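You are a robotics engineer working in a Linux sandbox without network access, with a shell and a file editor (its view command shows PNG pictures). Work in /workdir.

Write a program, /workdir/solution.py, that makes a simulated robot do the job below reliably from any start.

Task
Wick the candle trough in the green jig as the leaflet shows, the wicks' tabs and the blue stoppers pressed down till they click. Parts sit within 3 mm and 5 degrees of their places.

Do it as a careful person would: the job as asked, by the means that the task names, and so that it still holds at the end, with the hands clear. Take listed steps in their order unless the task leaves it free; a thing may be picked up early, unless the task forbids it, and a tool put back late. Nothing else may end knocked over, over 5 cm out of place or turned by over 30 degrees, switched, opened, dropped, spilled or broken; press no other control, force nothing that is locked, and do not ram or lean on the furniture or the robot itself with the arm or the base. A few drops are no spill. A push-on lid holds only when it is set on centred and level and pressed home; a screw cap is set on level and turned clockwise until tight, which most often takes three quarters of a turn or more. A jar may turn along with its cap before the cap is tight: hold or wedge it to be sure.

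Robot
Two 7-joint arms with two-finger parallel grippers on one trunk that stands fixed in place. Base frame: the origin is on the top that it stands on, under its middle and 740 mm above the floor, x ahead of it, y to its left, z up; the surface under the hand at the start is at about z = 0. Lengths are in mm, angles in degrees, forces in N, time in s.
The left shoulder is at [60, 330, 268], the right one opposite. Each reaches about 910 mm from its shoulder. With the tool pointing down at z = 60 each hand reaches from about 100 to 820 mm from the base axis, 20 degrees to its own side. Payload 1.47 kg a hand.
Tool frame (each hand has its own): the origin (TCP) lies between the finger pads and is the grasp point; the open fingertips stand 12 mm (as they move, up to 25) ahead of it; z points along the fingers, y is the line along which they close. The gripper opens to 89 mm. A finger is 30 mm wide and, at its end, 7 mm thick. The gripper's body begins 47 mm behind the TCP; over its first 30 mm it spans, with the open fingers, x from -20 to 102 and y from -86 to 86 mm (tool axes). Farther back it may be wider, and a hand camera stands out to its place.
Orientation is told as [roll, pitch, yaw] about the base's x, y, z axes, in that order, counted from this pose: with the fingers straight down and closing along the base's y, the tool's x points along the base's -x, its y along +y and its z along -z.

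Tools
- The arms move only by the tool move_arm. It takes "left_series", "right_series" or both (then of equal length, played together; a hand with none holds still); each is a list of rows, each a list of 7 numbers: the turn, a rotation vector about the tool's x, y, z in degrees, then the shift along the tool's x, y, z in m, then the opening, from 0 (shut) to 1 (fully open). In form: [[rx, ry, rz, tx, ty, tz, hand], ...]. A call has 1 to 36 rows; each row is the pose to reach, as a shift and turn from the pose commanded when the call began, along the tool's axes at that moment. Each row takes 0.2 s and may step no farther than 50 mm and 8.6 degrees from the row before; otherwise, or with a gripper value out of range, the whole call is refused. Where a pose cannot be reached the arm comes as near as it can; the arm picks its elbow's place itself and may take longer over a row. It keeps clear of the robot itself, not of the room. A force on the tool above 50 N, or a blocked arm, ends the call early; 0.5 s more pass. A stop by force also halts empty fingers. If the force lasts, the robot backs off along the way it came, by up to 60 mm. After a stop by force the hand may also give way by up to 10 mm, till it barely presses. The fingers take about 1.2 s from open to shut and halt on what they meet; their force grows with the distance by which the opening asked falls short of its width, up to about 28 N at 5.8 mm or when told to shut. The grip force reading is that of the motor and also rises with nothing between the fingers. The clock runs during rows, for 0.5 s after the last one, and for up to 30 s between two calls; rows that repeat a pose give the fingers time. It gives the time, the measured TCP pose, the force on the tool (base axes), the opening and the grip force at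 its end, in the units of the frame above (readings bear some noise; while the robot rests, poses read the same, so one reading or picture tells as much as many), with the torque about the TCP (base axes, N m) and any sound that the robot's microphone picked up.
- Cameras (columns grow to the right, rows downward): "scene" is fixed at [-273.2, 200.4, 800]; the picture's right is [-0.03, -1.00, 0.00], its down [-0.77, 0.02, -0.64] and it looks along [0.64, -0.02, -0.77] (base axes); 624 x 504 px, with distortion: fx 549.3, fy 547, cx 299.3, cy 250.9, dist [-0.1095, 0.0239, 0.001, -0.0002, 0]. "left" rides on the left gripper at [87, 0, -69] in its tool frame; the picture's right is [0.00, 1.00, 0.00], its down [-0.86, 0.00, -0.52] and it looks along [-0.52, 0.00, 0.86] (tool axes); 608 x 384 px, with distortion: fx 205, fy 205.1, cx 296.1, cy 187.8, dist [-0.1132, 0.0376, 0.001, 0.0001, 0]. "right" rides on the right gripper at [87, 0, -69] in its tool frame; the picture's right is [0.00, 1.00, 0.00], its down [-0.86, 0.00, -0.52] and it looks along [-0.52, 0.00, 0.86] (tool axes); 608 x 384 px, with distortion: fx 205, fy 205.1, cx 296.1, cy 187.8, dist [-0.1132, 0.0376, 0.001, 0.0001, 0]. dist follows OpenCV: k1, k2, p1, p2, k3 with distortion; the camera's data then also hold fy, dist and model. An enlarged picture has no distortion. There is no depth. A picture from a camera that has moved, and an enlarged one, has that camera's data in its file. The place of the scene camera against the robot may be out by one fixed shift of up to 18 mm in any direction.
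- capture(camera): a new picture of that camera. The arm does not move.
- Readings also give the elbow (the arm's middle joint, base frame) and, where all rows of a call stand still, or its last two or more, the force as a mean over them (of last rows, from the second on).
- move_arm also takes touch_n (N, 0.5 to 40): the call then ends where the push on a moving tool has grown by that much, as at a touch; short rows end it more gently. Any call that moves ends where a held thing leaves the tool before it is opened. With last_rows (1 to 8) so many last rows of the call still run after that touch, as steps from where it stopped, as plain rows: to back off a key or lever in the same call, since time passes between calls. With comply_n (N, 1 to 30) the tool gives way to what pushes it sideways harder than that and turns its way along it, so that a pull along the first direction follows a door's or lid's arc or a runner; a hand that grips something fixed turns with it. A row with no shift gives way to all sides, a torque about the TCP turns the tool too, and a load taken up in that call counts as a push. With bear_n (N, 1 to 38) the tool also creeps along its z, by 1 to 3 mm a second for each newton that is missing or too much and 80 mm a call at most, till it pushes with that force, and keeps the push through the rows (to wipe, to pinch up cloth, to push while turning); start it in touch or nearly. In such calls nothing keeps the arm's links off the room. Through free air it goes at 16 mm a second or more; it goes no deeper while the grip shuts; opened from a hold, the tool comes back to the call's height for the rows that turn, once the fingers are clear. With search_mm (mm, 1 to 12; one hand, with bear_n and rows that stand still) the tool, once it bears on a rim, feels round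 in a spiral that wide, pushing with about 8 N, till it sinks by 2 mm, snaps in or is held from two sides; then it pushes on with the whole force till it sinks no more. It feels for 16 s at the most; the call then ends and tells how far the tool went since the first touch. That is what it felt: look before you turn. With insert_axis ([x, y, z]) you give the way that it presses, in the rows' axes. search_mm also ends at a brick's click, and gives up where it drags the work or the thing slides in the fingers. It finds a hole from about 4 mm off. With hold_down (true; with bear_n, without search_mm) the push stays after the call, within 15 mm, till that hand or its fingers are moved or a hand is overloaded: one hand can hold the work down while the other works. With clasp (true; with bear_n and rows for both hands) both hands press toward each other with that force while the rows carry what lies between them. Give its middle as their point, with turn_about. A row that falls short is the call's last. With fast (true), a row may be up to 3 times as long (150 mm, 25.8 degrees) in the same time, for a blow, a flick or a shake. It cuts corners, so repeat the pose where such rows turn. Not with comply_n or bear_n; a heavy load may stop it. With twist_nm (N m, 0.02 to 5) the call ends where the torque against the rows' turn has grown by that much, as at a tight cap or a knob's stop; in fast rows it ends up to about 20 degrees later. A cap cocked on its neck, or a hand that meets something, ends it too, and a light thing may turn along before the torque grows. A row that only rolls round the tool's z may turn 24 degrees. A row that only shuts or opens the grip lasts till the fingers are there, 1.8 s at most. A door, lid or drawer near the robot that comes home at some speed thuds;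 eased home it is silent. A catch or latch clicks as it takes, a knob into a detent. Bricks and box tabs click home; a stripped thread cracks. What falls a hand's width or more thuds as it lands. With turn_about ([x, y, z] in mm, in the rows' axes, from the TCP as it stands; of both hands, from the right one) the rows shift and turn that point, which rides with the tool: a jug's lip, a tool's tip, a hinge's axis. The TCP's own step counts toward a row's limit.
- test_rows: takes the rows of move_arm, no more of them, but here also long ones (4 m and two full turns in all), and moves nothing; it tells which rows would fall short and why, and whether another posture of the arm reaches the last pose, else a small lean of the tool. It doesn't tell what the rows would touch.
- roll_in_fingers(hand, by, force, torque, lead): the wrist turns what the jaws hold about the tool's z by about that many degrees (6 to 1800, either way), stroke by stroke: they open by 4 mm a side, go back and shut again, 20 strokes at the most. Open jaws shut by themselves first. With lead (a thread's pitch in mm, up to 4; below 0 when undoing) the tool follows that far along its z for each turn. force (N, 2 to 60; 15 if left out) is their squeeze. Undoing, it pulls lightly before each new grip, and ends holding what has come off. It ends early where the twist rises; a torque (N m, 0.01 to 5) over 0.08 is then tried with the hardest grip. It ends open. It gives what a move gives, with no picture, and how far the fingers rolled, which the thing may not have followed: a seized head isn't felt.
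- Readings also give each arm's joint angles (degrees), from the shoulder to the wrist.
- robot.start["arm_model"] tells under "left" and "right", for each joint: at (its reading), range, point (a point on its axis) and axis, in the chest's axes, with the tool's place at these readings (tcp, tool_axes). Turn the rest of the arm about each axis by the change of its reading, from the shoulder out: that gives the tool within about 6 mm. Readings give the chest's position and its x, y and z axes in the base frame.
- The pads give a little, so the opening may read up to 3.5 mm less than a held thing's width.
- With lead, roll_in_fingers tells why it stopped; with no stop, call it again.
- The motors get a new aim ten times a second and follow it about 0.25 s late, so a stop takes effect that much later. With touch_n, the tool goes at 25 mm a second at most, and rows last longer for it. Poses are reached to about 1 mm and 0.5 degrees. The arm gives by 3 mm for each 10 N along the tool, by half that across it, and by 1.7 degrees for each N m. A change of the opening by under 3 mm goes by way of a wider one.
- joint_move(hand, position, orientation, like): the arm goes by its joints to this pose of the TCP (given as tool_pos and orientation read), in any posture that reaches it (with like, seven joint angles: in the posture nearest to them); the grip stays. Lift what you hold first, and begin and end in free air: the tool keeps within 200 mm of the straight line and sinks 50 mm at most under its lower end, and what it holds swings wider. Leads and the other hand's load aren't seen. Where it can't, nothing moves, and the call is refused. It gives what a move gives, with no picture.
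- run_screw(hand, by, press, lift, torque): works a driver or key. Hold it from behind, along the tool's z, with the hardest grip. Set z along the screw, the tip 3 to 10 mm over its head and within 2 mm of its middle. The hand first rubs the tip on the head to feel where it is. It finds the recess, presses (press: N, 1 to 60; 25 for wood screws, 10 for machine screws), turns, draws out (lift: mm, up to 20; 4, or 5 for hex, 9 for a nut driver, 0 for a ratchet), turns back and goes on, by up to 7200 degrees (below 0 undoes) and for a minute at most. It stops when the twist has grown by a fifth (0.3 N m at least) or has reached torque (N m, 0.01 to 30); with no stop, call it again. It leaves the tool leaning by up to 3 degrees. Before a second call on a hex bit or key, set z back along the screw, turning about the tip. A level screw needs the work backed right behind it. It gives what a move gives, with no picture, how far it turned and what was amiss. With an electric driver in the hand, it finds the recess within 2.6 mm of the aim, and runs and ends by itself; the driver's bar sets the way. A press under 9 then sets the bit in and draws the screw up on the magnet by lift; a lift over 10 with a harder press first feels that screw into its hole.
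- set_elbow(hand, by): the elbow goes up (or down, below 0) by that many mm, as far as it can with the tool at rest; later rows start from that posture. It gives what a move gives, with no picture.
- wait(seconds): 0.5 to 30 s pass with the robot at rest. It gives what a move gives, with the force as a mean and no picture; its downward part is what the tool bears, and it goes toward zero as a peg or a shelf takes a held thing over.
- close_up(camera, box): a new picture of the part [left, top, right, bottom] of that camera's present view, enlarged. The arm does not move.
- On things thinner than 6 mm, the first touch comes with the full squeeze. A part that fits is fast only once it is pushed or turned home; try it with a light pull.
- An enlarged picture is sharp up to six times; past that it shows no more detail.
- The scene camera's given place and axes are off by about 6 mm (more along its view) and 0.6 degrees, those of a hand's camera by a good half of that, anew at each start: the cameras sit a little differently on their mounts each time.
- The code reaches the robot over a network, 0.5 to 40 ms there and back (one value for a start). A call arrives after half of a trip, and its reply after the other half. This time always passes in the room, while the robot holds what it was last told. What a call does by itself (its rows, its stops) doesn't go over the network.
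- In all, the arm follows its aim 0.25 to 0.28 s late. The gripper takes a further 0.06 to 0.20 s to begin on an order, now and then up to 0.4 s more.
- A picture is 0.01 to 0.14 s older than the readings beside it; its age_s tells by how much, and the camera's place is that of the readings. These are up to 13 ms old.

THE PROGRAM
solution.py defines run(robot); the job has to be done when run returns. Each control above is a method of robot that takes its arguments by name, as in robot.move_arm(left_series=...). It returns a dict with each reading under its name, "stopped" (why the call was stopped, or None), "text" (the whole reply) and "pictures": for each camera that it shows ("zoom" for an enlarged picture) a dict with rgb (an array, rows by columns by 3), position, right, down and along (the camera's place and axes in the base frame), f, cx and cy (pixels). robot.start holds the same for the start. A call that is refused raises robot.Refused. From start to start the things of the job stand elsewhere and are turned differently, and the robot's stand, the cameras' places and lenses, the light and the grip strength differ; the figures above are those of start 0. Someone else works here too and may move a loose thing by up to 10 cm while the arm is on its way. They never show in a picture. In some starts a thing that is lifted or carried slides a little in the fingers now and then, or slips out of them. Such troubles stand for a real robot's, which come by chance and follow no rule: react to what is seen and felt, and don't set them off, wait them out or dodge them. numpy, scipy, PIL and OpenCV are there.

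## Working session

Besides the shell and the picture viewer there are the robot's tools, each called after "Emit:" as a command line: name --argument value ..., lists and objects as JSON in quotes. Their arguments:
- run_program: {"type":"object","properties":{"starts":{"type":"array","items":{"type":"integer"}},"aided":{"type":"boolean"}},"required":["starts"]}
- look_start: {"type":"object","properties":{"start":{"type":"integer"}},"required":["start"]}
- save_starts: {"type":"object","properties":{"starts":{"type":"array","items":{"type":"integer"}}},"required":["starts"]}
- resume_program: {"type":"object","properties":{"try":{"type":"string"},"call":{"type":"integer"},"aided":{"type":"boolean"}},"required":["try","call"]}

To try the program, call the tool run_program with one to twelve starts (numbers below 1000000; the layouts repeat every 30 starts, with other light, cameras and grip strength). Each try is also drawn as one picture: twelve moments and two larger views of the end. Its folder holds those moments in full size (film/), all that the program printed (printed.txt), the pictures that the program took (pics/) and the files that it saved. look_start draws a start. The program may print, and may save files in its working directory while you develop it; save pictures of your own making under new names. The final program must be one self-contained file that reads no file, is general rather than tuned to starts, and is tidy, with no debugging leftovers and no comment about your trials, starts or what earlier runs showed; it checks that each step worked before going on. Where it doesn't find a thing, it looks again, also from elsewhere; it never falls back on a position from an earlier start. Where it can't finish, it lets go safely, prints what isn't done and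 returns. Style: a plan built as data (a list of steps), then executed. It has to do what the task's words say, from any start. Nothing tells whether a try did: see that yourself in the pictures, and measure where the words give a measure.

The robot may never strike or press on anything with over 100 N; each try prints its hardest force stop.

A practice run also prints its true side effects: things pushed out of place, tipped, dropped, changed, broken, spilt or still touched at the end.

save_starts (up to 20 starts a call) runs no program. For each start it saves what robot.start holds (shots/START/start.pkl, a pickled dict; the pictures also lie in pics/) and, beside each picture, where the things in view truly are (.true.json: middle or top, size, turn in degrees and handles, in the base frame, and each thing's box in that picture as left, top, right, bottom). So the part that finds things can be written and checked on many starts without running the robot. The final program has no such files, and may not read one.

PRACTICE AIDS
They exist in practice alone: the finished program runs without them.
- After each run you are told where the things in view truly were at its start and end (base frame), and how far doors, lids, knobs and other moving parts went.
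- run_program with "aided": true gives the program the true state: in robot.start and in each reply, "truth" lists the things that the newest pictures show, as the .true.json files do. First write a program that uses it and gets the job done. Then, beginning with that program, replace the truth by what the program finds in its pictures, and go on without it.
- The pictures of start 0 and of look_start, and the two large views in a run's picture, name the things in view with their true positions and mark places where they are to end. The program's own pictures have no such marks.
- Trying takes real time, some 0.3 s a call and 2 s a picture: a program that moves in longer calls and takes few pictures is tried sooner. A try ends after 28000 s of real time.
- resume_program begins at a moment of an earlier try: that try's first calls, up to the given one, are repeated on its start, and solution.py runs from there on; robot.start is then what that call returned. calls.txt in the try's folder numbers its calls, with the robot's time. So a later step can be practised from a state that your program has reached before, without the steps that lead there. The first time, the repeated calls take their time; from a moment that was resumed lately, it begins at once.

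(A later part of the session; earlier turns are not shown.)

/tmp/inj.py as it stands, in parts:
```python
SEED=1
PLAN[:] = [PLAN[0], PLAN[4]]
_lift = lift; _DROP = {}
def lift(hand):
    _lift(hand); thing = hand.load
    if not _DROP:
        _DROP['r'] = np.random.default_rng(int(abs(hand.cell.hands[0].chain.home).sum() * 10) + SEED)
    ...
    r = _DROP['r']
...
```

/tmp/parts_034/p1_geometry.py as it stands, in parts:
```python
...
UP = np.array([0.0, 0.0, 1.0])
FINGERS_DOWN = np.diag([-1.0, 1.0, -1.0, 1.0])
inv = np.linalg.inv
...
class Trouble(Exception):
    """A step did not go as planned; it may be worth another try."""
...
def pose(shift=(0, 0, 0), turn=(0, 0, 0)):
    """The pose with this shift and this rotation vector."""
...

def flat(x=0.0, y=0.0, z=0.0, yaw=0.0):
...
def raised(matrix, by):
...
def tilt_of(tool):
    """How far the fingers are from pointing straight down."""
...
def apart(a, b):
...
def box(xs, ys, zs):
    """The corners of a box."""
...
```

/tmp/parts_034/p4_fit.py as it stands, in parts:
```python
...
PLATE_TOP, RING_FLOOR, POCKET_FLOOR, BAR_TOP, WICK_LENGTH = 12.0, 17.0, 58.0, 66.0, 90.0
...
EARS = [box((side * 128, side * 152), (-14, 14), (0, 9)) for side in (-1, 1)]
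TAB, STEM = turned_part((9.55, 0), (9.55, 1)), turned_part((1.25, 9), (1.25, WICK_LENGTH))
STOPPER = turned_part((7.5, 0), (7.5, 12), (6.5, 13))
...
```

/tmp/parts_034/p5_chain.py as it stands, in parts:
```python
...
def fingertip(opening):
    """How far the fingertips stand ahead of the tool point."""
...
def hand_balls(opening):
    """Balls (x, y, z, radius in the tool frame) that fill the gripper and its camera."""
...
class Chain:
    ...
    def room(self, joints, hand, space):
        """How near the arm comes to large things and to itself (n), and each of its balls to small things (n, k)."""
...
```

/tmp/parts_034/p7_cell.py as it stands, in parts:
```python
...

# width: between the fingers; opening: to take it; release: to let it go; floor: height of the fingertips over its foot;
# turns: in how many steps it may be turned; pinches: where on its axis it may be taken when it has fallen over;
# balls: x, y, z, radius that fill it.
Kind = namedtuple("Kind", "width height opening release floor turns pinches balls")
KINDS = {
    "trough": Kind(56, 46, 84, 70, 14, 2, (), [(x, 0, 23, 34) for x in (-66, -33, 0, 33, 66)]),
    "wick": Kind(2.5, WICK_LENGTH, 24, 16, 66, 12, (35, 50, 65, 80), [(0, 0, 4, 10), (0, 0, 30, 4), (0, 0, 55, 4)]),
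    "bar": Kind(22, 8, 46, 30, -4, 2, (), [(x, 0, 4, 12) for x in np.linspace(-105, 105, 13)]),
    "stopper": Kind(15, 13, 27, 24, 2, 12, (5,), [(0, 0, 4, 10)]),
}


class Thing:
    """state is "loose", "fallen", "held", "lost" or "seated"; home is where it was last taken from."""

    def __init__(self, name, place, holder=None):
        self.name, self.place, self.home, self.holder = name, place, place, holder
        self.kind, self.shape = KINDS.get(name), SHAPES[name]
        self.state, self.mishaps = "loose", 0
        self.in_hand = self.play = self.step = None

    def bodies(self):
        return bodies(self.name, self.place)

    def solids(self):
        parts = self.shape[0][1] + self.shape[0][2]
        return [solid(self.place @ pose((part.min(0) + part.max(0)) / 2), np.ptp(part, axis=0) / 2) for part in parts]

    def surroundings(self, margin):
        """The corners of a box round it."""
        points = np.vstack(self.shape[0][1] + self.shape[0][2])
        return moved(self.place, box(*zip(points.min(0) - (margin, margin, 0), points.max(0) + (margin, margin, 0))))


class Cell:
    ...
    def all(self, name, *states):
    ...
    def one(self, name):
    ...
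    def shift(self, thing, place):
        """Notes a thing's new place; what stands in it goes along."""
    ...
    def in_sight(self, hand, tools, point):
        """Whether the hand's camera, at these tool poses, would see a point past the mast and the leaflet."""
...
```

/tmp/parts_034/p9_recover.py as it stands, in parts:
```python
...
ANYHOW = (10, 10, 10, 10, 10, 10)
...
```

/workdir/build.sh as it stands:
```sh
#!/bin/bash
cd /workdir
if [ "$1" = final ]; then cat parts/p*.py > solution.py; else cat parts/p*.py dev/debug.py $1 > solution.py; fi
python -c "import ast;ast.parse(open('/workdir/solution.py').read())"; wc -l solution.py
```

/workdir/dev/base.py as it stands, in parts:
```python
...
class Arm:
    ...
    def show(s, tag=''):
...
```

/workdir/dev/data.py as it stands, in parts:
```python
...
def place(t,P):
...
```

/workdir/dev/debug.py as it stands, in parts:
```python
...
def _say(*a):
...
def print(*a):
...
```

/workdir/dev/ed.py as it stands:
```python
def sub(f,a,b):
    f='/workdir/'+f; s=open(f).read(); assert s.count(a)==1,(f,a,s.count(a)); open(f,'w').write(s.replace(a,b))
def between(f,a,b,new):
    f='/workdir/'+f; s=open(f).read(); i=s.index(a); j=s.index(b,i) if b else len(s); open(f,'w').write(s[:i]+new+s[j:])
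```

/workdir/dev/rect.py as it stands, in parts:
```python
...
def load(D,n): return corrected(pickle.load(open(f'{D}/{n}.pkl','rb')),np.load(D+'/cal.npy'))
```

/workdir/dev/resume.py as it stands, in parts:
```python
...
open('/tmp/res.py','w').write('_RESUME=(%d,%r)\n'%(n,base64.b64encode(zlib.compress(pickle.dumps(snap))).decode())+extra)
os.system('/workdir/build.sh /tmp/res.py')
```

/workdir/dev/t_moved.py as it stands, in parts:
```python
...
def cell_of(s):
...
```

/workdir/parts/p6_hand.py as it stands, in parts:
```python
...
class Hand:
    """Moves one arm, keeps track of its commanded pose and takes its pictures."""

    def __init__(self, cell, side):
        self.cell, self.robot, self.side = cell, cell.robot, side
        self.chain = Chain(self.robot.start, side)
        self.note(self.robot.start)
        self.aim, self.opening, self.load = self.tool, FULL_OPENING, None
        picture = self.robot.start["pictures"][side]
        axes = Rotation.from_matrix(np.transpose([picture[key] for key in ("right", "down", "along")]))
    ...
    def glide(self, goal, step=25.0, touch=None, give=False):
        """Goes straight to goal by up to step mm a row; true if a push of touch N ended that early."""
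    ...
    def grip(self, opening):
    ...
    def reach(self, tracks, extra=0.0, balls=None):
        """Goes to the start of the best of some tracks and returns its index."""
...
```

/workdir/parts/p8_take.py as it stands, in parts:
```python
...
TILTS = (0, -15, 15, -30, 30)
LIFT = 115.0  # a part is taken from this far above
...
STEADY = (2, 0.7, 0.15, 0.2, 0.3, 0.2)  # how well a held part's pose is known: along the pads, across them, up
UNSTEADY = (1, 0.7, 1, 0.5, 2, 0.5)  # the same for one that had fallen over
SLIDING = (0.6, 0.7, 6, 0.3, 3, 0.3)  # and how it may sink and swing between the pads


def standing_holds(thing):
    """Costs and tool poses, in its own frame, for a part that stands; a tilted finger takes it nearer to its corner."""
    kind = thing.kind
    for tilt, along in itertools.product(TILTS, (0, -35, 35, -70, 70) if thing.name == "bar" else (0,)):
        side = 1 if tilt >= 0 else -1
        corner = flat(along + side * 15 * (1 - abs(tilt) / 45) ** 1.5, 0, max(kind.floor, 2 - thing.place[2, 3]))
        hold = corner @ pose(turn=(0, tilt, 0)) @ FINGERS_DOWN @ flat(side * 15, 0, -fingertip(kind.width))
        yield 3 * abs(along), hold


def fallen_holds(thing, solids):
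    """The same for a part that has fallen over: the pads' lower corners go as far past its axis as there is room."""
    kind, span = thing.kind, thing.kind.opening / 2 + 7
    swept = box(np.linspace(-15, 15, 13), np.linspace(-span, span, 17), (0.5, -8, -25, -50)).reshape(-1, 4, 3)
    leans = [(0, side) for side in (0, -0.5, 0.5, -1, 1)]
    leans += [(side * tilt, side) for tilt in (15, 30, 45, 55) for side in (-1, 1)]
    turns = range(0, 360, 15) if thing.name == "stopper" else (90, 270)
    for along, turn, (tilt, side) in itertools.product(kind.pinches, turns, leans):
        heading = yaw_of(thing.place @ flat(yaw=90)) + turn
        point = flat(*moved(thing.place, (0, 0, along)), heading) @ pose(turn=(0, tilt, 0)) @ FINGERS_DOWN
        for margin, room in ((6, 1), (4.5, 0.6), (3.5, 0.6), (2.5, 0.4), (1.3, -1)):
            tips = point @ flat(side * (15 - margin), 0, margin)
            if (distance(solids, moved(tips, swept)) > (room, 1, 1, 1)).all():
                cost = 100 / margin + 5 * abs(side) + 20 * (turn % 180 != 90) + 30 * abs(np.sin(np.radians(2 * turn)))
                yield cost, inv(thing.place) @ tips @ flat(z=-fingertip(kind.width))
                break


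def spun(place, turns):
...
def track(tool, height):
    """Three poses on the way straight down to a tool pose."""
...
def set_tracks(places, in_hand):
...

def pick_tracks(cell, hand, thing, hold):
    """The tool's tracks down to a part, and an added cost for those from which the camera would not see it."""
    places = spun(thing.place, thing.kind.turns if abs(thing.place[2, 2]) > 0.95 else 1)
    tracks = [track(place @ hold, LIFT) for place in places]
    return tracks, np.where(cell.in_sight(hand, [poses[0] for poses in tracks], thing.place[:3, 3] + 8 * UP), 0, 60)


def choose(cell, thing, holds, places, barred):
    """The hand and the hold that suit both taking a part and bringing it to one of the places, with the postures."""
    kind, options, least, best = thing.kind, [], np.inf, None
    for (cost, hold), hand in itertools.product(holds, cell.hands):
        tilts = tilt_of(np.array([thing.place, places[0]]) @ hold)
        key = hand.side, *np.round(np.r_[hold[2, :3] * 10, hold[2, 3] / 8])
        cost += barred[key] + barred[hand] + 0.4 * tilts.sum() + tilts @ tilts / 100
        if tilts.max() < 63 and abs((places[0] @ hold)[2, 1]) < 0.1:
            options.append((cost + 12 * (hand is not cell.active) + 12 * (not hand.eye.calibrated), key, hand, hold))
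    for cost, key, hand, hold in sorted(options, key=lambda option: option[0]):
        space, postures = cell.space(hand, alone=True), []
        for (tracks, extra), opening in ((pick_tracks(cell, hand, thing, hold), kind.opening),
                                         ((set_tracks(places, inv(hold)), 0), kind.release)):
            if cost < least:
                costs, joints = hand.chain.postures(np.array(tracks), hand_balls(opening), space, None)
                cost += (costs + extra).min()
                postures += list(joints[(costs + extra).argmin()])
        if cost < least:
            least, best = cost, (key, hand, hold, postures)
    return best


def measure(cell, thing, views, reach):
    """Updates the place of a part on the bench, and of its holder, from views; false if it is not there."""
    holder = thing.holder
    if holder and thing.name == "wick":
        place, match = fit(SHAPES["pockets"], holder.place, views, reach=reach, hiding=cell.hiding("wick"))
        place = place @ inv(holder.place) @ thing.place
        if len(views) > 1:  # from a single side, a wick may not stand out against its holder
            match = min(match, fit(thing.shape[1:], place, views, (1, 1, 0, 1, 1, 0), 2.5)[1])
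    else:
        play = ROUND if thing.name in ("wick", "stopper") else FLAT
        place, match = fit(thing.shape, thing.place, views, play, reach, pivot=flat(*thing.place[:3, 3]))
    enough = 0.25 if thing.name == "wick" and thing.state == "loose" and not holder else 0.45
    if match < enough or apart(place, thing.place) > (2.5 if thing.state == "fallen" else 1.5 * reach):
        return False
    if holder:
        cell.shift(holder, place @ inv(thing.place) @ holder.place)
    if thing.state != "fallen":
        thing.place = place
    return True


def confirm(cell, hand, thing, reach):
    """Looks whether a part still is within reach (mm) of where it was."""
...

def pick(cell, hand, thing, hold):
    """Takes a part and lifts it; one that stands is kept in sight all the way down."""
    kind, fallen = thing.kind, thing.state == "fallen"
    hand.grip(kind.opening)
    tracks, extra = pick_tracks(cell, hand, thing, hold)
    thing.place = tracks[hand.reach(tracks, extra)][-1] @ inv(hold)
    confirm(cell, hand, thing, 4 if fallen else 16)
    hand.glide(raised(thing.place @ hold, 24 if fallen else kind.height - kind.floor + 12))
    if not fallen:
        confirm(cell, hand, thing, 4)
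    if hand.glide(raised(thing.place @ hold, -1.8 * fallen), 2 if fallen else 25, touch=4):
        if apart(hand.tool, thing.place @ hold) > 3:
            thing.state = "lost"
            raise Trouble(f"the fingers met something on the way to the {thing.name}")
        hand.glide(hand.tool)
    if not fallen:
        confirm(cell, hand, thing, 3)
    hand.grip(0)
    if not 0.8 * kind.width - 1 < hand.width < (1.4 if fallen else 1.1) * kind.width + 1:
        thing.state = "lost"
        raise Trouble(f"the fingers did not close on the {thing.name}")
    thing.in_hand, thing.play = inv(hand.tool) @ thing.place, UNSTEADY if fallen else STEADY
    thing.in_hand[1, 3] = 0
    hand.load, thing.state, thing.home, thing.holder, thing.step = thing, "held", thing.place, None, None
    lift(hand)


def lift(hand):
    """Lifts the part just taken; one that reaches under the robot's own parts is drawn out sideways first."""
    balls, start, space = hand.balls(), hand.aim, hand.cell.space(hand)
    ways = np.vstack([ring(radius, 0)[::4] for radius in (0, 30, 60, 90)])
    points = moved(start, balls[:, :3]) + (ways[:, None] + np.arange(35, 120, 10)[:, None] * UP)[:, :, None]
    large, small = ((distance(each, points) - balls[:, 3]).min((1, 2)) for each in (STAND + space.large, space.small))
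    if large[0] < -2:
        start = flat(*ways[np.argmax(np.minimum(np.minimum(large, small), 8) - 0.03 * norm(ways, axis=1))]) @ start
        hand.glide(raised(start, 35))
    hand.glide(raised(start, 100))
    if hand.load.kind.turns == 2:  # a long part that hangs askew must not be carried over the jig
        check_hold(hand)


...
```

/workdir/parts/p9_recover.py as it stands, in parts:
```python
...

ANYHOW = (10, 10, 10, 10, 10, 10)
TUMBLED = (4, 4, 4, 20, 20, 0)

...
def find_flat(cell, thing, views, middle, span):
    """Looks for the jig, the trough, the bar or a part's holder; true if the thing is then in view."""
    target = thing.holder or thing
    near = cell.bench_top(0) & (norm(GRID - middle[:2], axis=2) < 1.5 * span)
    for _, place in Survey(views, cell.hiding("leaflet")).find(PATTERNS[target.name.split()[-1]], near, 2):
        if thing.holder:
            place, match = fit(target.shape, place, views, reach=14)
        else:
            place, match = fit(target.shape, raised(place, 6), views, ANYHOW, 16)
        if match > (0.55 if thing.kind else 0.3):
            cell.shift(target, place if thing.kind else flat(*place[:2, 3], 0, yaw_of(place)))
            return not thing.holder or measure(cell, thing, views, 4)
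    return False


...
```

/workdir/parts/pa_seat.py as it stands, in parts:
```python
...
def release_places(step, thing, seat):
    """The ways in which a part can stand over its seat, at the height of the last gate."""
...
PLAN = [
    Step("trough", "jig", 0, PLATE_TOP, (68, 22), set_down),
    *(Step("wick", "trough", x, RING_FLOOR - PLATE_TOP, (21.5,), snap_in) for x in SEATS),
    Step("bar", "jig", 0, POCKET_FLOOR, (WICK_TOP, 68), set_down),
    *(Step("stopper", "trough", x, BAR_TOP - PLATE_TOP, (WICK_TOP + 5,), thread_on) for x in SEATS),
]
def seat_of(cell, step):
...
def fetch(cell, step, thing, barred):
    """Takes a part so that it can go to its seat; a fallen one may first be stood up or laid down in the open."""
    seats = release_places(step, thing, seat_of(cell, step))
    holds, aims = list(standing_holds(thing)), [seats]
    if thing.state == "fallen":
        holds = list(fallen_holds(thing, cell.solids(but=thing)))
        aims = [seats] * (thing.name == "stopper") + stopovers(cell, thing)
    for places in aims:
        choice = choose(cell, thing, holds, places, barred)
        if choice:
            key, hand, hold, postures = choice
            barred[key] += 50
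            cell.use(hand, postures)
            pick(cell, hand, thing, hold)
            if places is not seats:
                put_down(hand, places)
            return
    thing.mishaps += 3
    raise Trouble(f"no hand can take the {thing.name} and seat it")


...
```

```bash
cd /workdir && cp -r parts /tmp/parts_037 && cat > /tmp/e.py <<'EOF'
exec(open('/workdir/dev/ed.py').read())
between('parts/p7_cell.py','# width: between','class Thing:','''# width: between the fingers; opening: to take it; release: to let it go; floor: height of the fingertips over its foot;
# turns: in how many steps it may be turned; spots: x, y at which it may be taken when it stands; pinches: where on its
# axis it may be taken when it has fallen over; balls: x, y, z, radius that fill it.
Kind = namedtuple("Kind", "width height opening release floor turns spots pinches balls")
KINDS = {
    "trough": Kind(56, 46, 84, 70, 14, 2, [(x, 0) for x in (0, -30, 30, -60, 60)], (),
                   [(x, 0, 23, 34) for x in (-66, -33, 0, 33, 66)]),
    "wick": Kind(2.5, WICK_LENGTH, 24, 16, 66, 12, [(0, 0)], (35, 50, 65, 80),
                 [(0, 0, 4, 10), (0, 0, 30, 4), (0, 0, 55, 4)]),
    "bar": Kind(22, 8, 46, 30, -4, 2, [(x, 0) for x in (0, -35, 35, -70, 70)], (),
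                [(x, 0, 4, 12) for x in np.linspace(-105, 105, 13)]),
    "stopper": Kind(15, 13, 27, 24, 2, 12, [(0, 0)], (5,), [(0, 0, 4, 10)]),
}
BY_ONE_WALL = KINDS["trough"]._replace(width=3, opening=22, release=16, floor=20,
                                       spots=list(itertools.product((0, -30, 30, -60, 60), (-26.5, 26.5))))


''')
between('parts/p8_take.py','def standing_holds','def fallen_holds','''def standing_holds(thing):
    """The ways to hold a part that stands; a tilted finger takes it nearer to its corner."""
    for kind in [KINDS[thing.name]] + [BY_ONE_WALL] * (thing.name == "trough"):
        for tilt, (x, y) in itertools.product(TILTS, kind.spots):
            side = 1 if tilt >= 0 else -1
            corner = flat(x + side * 15 * (1 - abs(tilt) / 45) ** 1.5, y, max(kind.floor, 2 - thing.place[2, 3]))
            tool = corner @ pose(turn=(0, tilt, 0)) @ FINGERS_DOWN @ flat(side * 15, 0, -fingertip(kind.width))
            yield Hold(3 * abs(x) + 5 * abs(y), kind, (x, y), tool)


''')
sub('parts/p8_take.py','''# and how it may sink and swing between the pads
''','''# and how it may sink and swing between the pads

Hold = namedtuple("Hold", "cost kind spot tool")  # tool: the tool's pose in the part's own frame
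''')
sub('parts/p8_take.py','yield cost, inv(thing.place) @ tips @ flat(z=-fingertip(kind.width))','yield Hold(cost, kind, None, inv(thing.place) @ tips @ flat(z=-fingertip(kind.width)))')
between('parts/p8_take.py','def pick_tracks','def measure','''def pick_tracks(cell, hand, thing, hold):
    """The tool's tracks down to a part, and an added cost for those from which the camera would not see it."""
    places = spun(thing.place, thing.kind.turns if abs(thing.place[2, 2]) > 0.95 else 1)
    tracks = [track(place @ hold.tool, LIFT) for place in places]
    return tracks, np.where(cell.in_sight(hand, [poses[0] for poses in tracks], thing.place[:3, 3] + 8 * UP), 0, 60)


def choose(cell, thing, holds, places, barred):
    """The hand and the hold that suit both taking a part and bringing it to one of the places, with the postures."""
    options, least, best = [], np.inf, None
    for hold, hand in itertools.product(holds, cell.hands):
        tilts = tilt_of(np.array([thing.place, places[0]]) @ hold.tool)
        key = hand.side, *np.round(np.r_[hold.tool[2, :3] * 10, hold.tool[2, 3] / 8])
        cost = hold.cost + barred[key] + barred[hold.spot] + barred[hand] + 0.4 * tilts.sum() + tilts @ tilts / 100
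        if tilts.max() < 63 and abs((places[0] @ hold.tool)[2, 1]) < 0.1:
            options.append((cost + 12 * (hand is not cell.active) + 12 * (not hand.eye.calibrated), key, hand, hold))
    for cost, key, hand, hold in sorted(options, key=lambda option: option[0]):
        space, postures = cell.space(hand, alone=True), []
        for (tracks, extra), opening in ((pick_tracks(cell, hand, thing, hold), hold.kind.opening),
                                         ((set_tracks(places, inv(hold.tool)), 0), hold.kind.release)):
            if cost < least:
                costs, joints = hand.chain.postures(np.array(tracks), hand_balls(opening), space, None)
                cost += (costs + extra).min()
                postures += list(joints[(costs + extra).argmin()])
        if cost < least:
            least, best = cost, (key, hand, hold, postures)
    return best


''')
between('parts/p8_take.py','def pick(cell','def lift','''def pick(cell, hand, thing, hold):
    """Takes a part and lifts it; one that stands is kept in sight all the way down."""
    kind, fallen = hold.kind, thing.state == "fallen"
    hand.grip(kind.opening)
    tracks, extra = pick_tracks(cell, hand, thing, hold)
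    thing.place = tracks[hand.reach(tracks, extra)][-1] @ inv(hold.tool)
    confirm(cell, hand, thing, 4 if fallen else 16)
    hand.glide(raised(thing.place @ hold.tool, 24 if fallen else kind.height - kind.floor + 12))
    if not fallen:
        confirm(cell, hand, thing, 4)
    if hand.glide(raised(thing.place @ hold.tool, -1.8 * fallen), 2 if fallen else 25, touch=4):
        if apart(hand.tool, thing.place @ hold.tool) > 3:
            thing.state = "lost"
            raise Trouble(f"the fingers met something on the way to the {thing.name}")
        hand.glide(hand.tool)
    if not fallen:
        confirm(cell, hand, thing, 3)
    hand.grip(0)
    if not 0.8 * kind.width - 1 < hand.width < (1.4 if fallen else 1.1) * kind.width + 1:
        thing.state = "lost"
        raise Trouble(f"the fingers did not close on the {thing.name}")
    thing.kind, thing.in_hand, thing.play = kind, inv(hand.tool) @ thing.place, UNSTEADY if fallen else STEADY
    thing.in_hand[1, 3] = inv(hold.tool)[1, 3]  # the fingers have centred it
    hand.load, thing.state, thing.home, thing.holder, thing.step = thing, "held", thing.place, None, None
    lift(hand)


''')
sub('parts/pa_seat.py','''            barred[key] += 50
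''','''            barred.update({key: 50, hold.spot: 50})
''')
sub('parts/p9_recover.py','ANYHOW = (10, 10, 10, 10, 10, 10)\n','ASLANT = (10, 10, 10, 0, 10, 10)  # a long part may have come down with one end on something\n')
sub('parts/p9_recover.py','views, ANYHOW, 16','views, ASLANT, 16')
EOF
python /tmp/e.py; grep -n ANYHOW -r parts dev | head; cat dev/inject2.py; export OMP_NUM_THREADS=1 OPENBLAS_NUM_THREADS=1; (timeout 560 python dev/t_moved.py 1 15 trough,bar > /tmp/m1.txt 2>&1 &) ; timeout 560 python dev/t_moved.py 3 40 trough > /tmp/m2.txt 2>&1; cat /tmp/m1.txt /tmp/m2.txt
```

```text
PLAN[:] = [PLAN[0], PLAN[4]]
_lift = lift; _DROP = {}
def lift(hand):
    _lift(hand); thing = hand.load
    if not _DROP:
        _DROP['r'] = np.random.default_rng(int(abs(hand.cell.hands[0].chain.home).sum() * 10) + SEED)
        _DROP.update(trough=2, bar=3)
    r = _DROP['r']
    if _DROP[thing.name] > 0:
        _DROP[thing.name] -= 1
        p = hand.aim[:3, 3]
        hand.glide(flat(*r.uniform(-7, 7, 2), -r.uniform(0, 25)) @ pose(p, r.uniform(-9, 9, 3)) @ pose(-p) @ hand.aim)
        hand.load, thing.state, thing.place = None, 'lost', hand.tool @ thing.in_hand
        hand.grip(thing.kind.width + 3)
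        raise Slipped('DROPPED ' + thing.name)
_search = search
def search(cell, thing):
    n = [0]; global look_round
    keep = look_round
    def limited(*a):
        n[0] += 1
        if n[0] > 2: raise Hopeless('search limit')
        return keep(*a)
    look_round = limited
    try: _search(cell, thing)
    finally: look_round = keep
    print('found', thing.name, _show(thing.place))
7 trough [409.13 119.78   0.  ] yaw 44.51 lean 0.00 leaflet 7 stand 258 wall 308 others 39 6.2s
7 trough [441.25 161.78   0.  ] yaw 45.16 lean 0.00 leaflet 15 stand 299 wall 285 others 42 6.5s
11 trough [591.87 257.47   0.  ] yaw 36.96 lean 0.00 leaflet 8 stand 397 wall 259 others 65 6.3s
12 trough [562.92 316.77   0.  ] yaw 50.32 lean 0.00 leaflet 5 stand 371 wall 289 others 37 5.4s
Counter({'trough': 4}) Counter({'trough': 285, 'bar': 285})
7 trough [392.62 119.83   0.  ] yaw 47.30 lean 0.00 leaflet 23 stand 243 wall 317 others 30 6.9s
7 trough [451.5  159.85   0.  ] yaw 47.26 lean 0.00 leaflet 7 stand 309 wall 278 others 55 5.7s
7 trough [432.54 163.92   0.  ] yaw 46.06 lean 0.00 leaflet 24 stand 292 wall 289 others 34 4.1s
12 trough [532.   301.29   0.  ] yaw 50.34 lean 0.00 leaflet 19 stand 343 wall 322 others 9 4.9s
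```

```bash
cd /workdir && cat > /tmp/a.py <<'EOF'
src=open('/workdir/dev/t_moved.py').read(); exec(src[:src.index('rng=')])
for s,name,P in pickle.load(open('/tmp/moved_3.pkl','rb'))[1:4:2]:
  cell=cell_of(s); th=cell.one(name); th.place=P; step=PLAN[0]
  print(show(inv(cell.one('leaflet').place)@P), show(inv(cell.one('jig').place)@P))
  seats=release_places(step,th,seat_of(cell,step))
  for h in standing_holds(th):
    if h.spot[0] or tilt_of(h.tool)>1: continue
    for hand in cell.hands[:1]:
      space=cell.space(hand,alone=True)
      tr,ex=pick_tracks(cell,hand,th,h)
      c,j=hand.chain.postures(np.array(tr),hand_balls(h.kind.opening),space,None)
      c2,j2=hand.chain.postures(np.array(set_tracks(seats,inv(h.tool))),hand_balls(h.kind.release),space,None)
      print(hand.side,h.spot,c,c2,[np.round(x.min(),1) for k in range(2) for x in hand.chain.room(j[k],hand_balls(h.kind.opening),space)], show(inv(cell.one('leaflet').place)@tr[0][-1]))
EOF
python /tmp/a.py
```

```text
Traceback (most recent call last):
  File "/tmp/a.py", line 2, in <module>
    for s,name,P in pickle.load(open('/tmp/moved_3.pkl','rb'))[1:4:2]:
                                ~~~~^^^^^^^^^^^^^^^^^^^^^^^^^
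FileNotFoundError: [Errno 2] No such file or directory: '/tmp/moved_3.pkl'
```

```bash
cd /workdir && sed -i "s|pickle.load(open('/tmp/moved_3.pkl','rb'))\[1:4:2\]|[(7,'trough',flat(432.54,163.92,0,46.06)),(12,'trough',flat(532,301.29,0,50.34))]|" /tmp/a.py && python /tmp/a.py
```

```text
[-161.72 -148.18    0.  ] yaw 179.04 lean 0.00 [242.44 -95.22   0.  ] yaw 2.06 lean 0.00
left (0, 0) [inf inf] [5.89 3.39] [np.float32(0.5), np.float32(13.1), np.float32(0.5), np.float32(13.1)] [-161.72 -148.18   35.5 ] yaw -0.96 lean 180.00
left (0, -26.5) [inf inf] [0.74 7.66] [np.float32(-4.4), np.float32(-25.4), np.float32(42.0), np.float32(-25.4)] [-161.28 -121.68   44.53] yaw -0.96 lean 180.00
left (0, 26.5) [inf inf] [18.3   0.94] [np.float32(42.0), np.float32(-25.4), np.float32(-4.4), np.float32(-25.4)] [-162.17 -174.68   44.53] yaw -0.96 lean 180.00
[-135.77 -146.05    0.  ] yaw 177.77 lean 0.00 [219.98 -71.63   0.  ] yaw 6.34 lean 0.00
left (0, 0) [inf inf] [3.87 3.84] [np.float32(-1.5), np.float32(13.1), np.float32(-1.5), np.float32(13.1)] [-135.77 -146.05   35.5 ] yaw -2.23 lean 180.00
left (0, -26.5) [inf inf] [0.9  8.16] [np.float32(-6.2), np.float32(-25.4), np.float32(40.1), np.float32(-25.4)] [-134.74 -119.57   44.53] yaw -2.23 lean 180.00
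left (0, 26.5) [inf inf] [7.02 0.72] [np.float32(40.1), np.float32(-25.4), np.float32(-6.2), np.float32(-25.4)] [-136.8  -172.53   44.53] yaw -2.23 lean 180.00
```

```bash
cd /workdir && cat > /tmp/e.py <<'EOF'
exec(open('/workdir/dev/ed.py').read())
sub('parts/p4_fit.py','''TAB, STEM =''','''TROUGH_SHELL = [box((-90, 90), (-28, 28), (0, 5)), *(box((-90, 90), (y, y + 3), (0, 46)) for y in (-28, 25)),
                *(box((x, x + 3), (-28, 28), (0, 46)) for x in (-90, 87))]
TAB, STEM =''')
sub('parts/p7_cell.py','''        parts = self.shape[0][1] + self.shape[0][2]
        return [solid''','''        parts = TROUGH_SHELL if self.name == "trough" else self.shape[0][1] + self.shape[0][2]
        return [solid''')
EOF
python /tmp/e.py; python /tmp/a.py;  export OMP_NUM_THREADS=1 OPENBLAS_NUM_THREADS=1; (timeout 500 python dev/t_moved.py 1 15 trough,bar > /tmp/m1.txt 2>&1 &) ; timeout 500 python dev/t_moved.py 3 30 trough > /tmp/m2.txt 2>&1; cat /tmp/m1.txt /tmp/m2.txt
```

```text
[-161.72 -148.18    0.  ] yaw 179.04 lean 0.00 [242.44 -95.22   0.  ] yaw 2.06 lean 0.00
left (0, 0) [inf inf] [5.89 3.39] [np.float32(0.5), np.float32(13.0), np.float32(0.5), np.float32(13.0)] [-161.72 -148.18   35.5 ] yaw -0.96 lean 180.00
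left (0, -26.5) [ inf 2.96] [0.74 7.66] [np.float32(-4.4), np.float32(8.5), np.float32(42.0), np.float32(8.5)] [-161.28 -121.68   44.53] yaw -0.96 lean 180.00
left (0, 26.5) [3.3 inf] [18.3   0.94] [np.float32(42.0), np.float32(8.5), np.float32(-4.4), np.float32(8.5)] [-162.17 -174.68   44.53] yaw -0.96 lean 180.00
[-135.77 -146.05    0.  ] yaw 177.77 lean 0.00 [219.98 -71.63   0.  ] yaw 6.34 lean 0.00
left (0, 0) [inf inf] [3.87 3.84] [np.float32(-1.5), np.float32(13.0), np.float32(-1.5), np.float32(13.0)] [-135.77 -146.05   35.5 ] yaw -2.23 lean 180.00
left (0, -26.5) [ inf 2.71] [0.9  8.16] [np.float32(-6.2), np.float32(8.5), np.float32(40.1), np.float32(8.5)] [-134.74 -119.57   44.53] yaw -2.23 lean 180.00
left (0, 26.5) [3.04  inf] [7.02 0.72] [np.float32(40.1), np.float32(8.5), np.float32(-6.2), np.float32(8.5)] [-136.8  -172.53   44.53] yaw -2.23 lean 180.00
```

```bash
cd /workdir && ps aux | grep t_moved | head; cat /tmp/m1.txt /tmp/m2.txt
```

```text
agent     3888  0.0  0.0   4320  2596 ?        S    01:10   0:00 grep t_moved
```

```bash
cd /workdir && cat > /tmp/e.py <<'EOF'
exec(open('/workdir/dev/ed.py').read())
sub('parts/p8_take.py','''        space, postures = cell.space(hand, alone=True), []
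        for (tracks''','''        if cost >= least:
            break
        space, postures = cell.space(hand, alone=True), []
        for (tracks''')
EOF
python /tmp/e.py;  export OMP_NUM_THREADS=1 OPENBLAS_NUM_THREADS=1; (time timeout 500 python dev/t_moved.py 1 15 trough,bar > /tmp/m1.txt 2>&1 &) ; time timeout 500 python dev/t_moved.py 3 30 trough > /tmp/m2.txt 2>&1; cat /tmp/m1.txt /tmp/m2.txt
```

```text
Counter() Counter({'trough': 285, 'bar': 285})
Counter() Counter({'trough': 570})
real	1m52.233s
user	1m49.815s
sys	0m1.105s

real	1m52.696s
user	1m49.410s
sys	0m1.077s
```

```bash
cd /workdir && cat > /tmp/a.py <<'EOF'
src=open('/workdir/dev/t_moved.py').read(); exec(src[:src.index('rng=')])
for s,name,P in pickle.load(open('/tmp/moved_2.pkl','rb')):
  cell=cell_of(s); H=cell.one(name); cell.shift(H,P); part=name.split()[0]; step=[st for st in PLAN if st.part==part][0]; out=[]
  for th in cell.all(part):
    seats=release_places(step,th,seat_of(cell,step))
    TILTS=(0,-15,15,-30,30); a=choose(cell,th,list(standing_holds(th)),seats,Counter())
    TILTS=(0,-15,15,-30,30,-45,45); b=choose(cell,th,list(standing_holds(th)),seats,Counter())
    out.append((th.place[:2,3].round(),bool(a),bool(b)))
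  print(s,name,out)
EOF
python /tmp/a.py
```

```text
14 wick holder [(array([87., 15.]), False, False), (array([126.,  38.]), True, True), (array([165.,  60.]), True, True)]
16 stopper holder [(array([-101.,   17.]), False, False), (array([-67.,  46.]), False, False), (array([-32.,  75.]), True, True)]
18 stopper holder [(array([92., 10.]), False, False), (array([96., 55.]), True, True), (array([99., 99.]), True, True)]
18 stopper holder [(array([87.,  0.]), False, False), (array([85., 45.]), True, True), (array([83., 90.]), True, True)]
18 stopper holder [(array([ 75., -74.]), True, True), (array([ 76., -29.]), False, False), (array([77., 16.]), False, False)]
19 stopper holder [(array([85., 28.]), False, False), (array([105.,  69.]), True, True), (array([124., 109.]), True, True)]
19 stopper holder [(array([97., -4.]), False, False), (array([114.,  38.]), True, True), (array([130.,  80.]), True, True)]
```

```bash
cd /workdir && cat dev/inject.py; grep -n "^SEED" runs/036_start77/solution.py runs/037_start92/solution.py; ls runs | tail -32 | tr '\n' ' '
```

```text
_pick = pick; _DROP = {}
def pick(cell, hand, thing, hold):
    _pick(cell, hand, thing, hold)
    if not _DROP:
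        _DROP['r'] = r = np.random.default_rng(int(abs(cell.hands[0].chain.home).sum() * 10) + SEED)
        _DROP.update(wick=r.integers(3), stopper=r.integers(3))
    r = _DROP['r']
    if thing.name in _DROP:
        _DROP[thing.name] -= 1
        if _DROP[thing.name] == -1:
            p = hand.aim[:3, 3]
            hand.glide(flat(*r.uniform(-7, 7, 2), -r.uniform(10, 45)) @ pose(p, r.uniform(-6, 6, 3)) @ pose(-p) @ hand.aim)
            hand.load, thing.state, thing.place = None, 'lost', hand.tool @ thing.in_hand
            hand.grip(thing.kind.opening)
            raise Slipped('DROPPED ' + thing.name)
runs/036_start77/solution.py:1759:SEED=2
runs/037_start92/solution.py:1774:SEED=1
031_start9 032_start11 033_start31 033_start32 033_start34 033_start35 033_start37 033_start41 033_start42 033_start43 033_start45 033_start46 033_start47 033_start48 036_start109 036_start43 036_start61 036_start66 036_start67 036_start68 036_start71 036_start73 036_start77 036_start78 037_start102 037_start103 037_start107 037_start108 037_start120 037_start121 037_start92 037_start97 
```

```bash
cd /workdir && cat > dev/mix.py <<'EOF'
"""mix.py start=mode ... : builds a debug solution that picks its injector by the start"""
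import sys,pickle,glob,subprocess,numpy as np
def key(s):
    f=glob.glob('/workdir/shots/%d/start.pkl'%s)
    st=pickle.load(open(f[0],'rb')) if f else pickle.load(open(sorted(glob.glob('/workdir/runs/*_start%d/s01*.pkl'%s))[-1],'rb'))['start']
    return int(round(10*(abs(np.array(st['left_joint angles'])).sum()+3*abs(np.array(st['right_joint angles'])).sum())+100*st['pictures']['scene']['f']))
def force(cond): return "PLAN[:]=[PLAN[0],PLAN[1],PLAN[4]]\n_sh=standing_holds\ndef standing_holds(t): return [h._replace(cost=h.cost+(0 if t.name!='trough' or (%s) else 900)) for h in _sh(t)]\n"%cond
MODES=dict(none='',wall=force('h.spot[1] and not h.spot[0]'),wall30=force('h.spot[1] and abs(h.spot[0])==30'),wall60=force('h.spot[1] and abs(h.spot[0])==60'),off60=force('abs(h.spot[0])==60 and not h.spot[1]'))
for k in range(1,9):
    MODES['small%d'%k]='SEED=%d\n'%k+open('/workdir/dev/inject.py').read(); MODES['long%d'%k]='SEED=%d\n'%k+open('/workdir/dev/inject2.py').read()
T={key(int(a.split('=')[0])):MODES[a.split('=')[1]] for a in sys.argv[1:]}
assert len(T)==len(sys.argv)-1
open('/tmp/inj.py','w').write('''
_MODES=%r
_run2=run
def run(robot):
    st=robot.start; k=10*(abs(np.array(st['left_joint angles'])).sum()+3*abs(np.array(st['right_joint angles'])).sum())+100*st['pictures']['scene']['f']
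    best=min(_MODES,key=lambda m:abs(m-k))
    if abs(best-k)<30: exec(_MODES[best],globals())
    _say('## mode',abs(best-k),_MODES[best][:40].replace(chr(10),' '))
    _run2(robot)
'''%T)
subprocess.run(['/workdir/build.sh','/tmp/inj.py']); print(sorted(T))
EOF
python dev/mix.py 102=none 92=long1 103=long1 43=none 77=small2 93=wall 94=wall30 95=wall60 96=off60 98=wall 99=long2 101=long2
```

```text
1793 solution.py
[65194, 68216, 68898, 70917, 71062, 71246, 77690, 78097, 78316, 78399, 78675, 80138]
```

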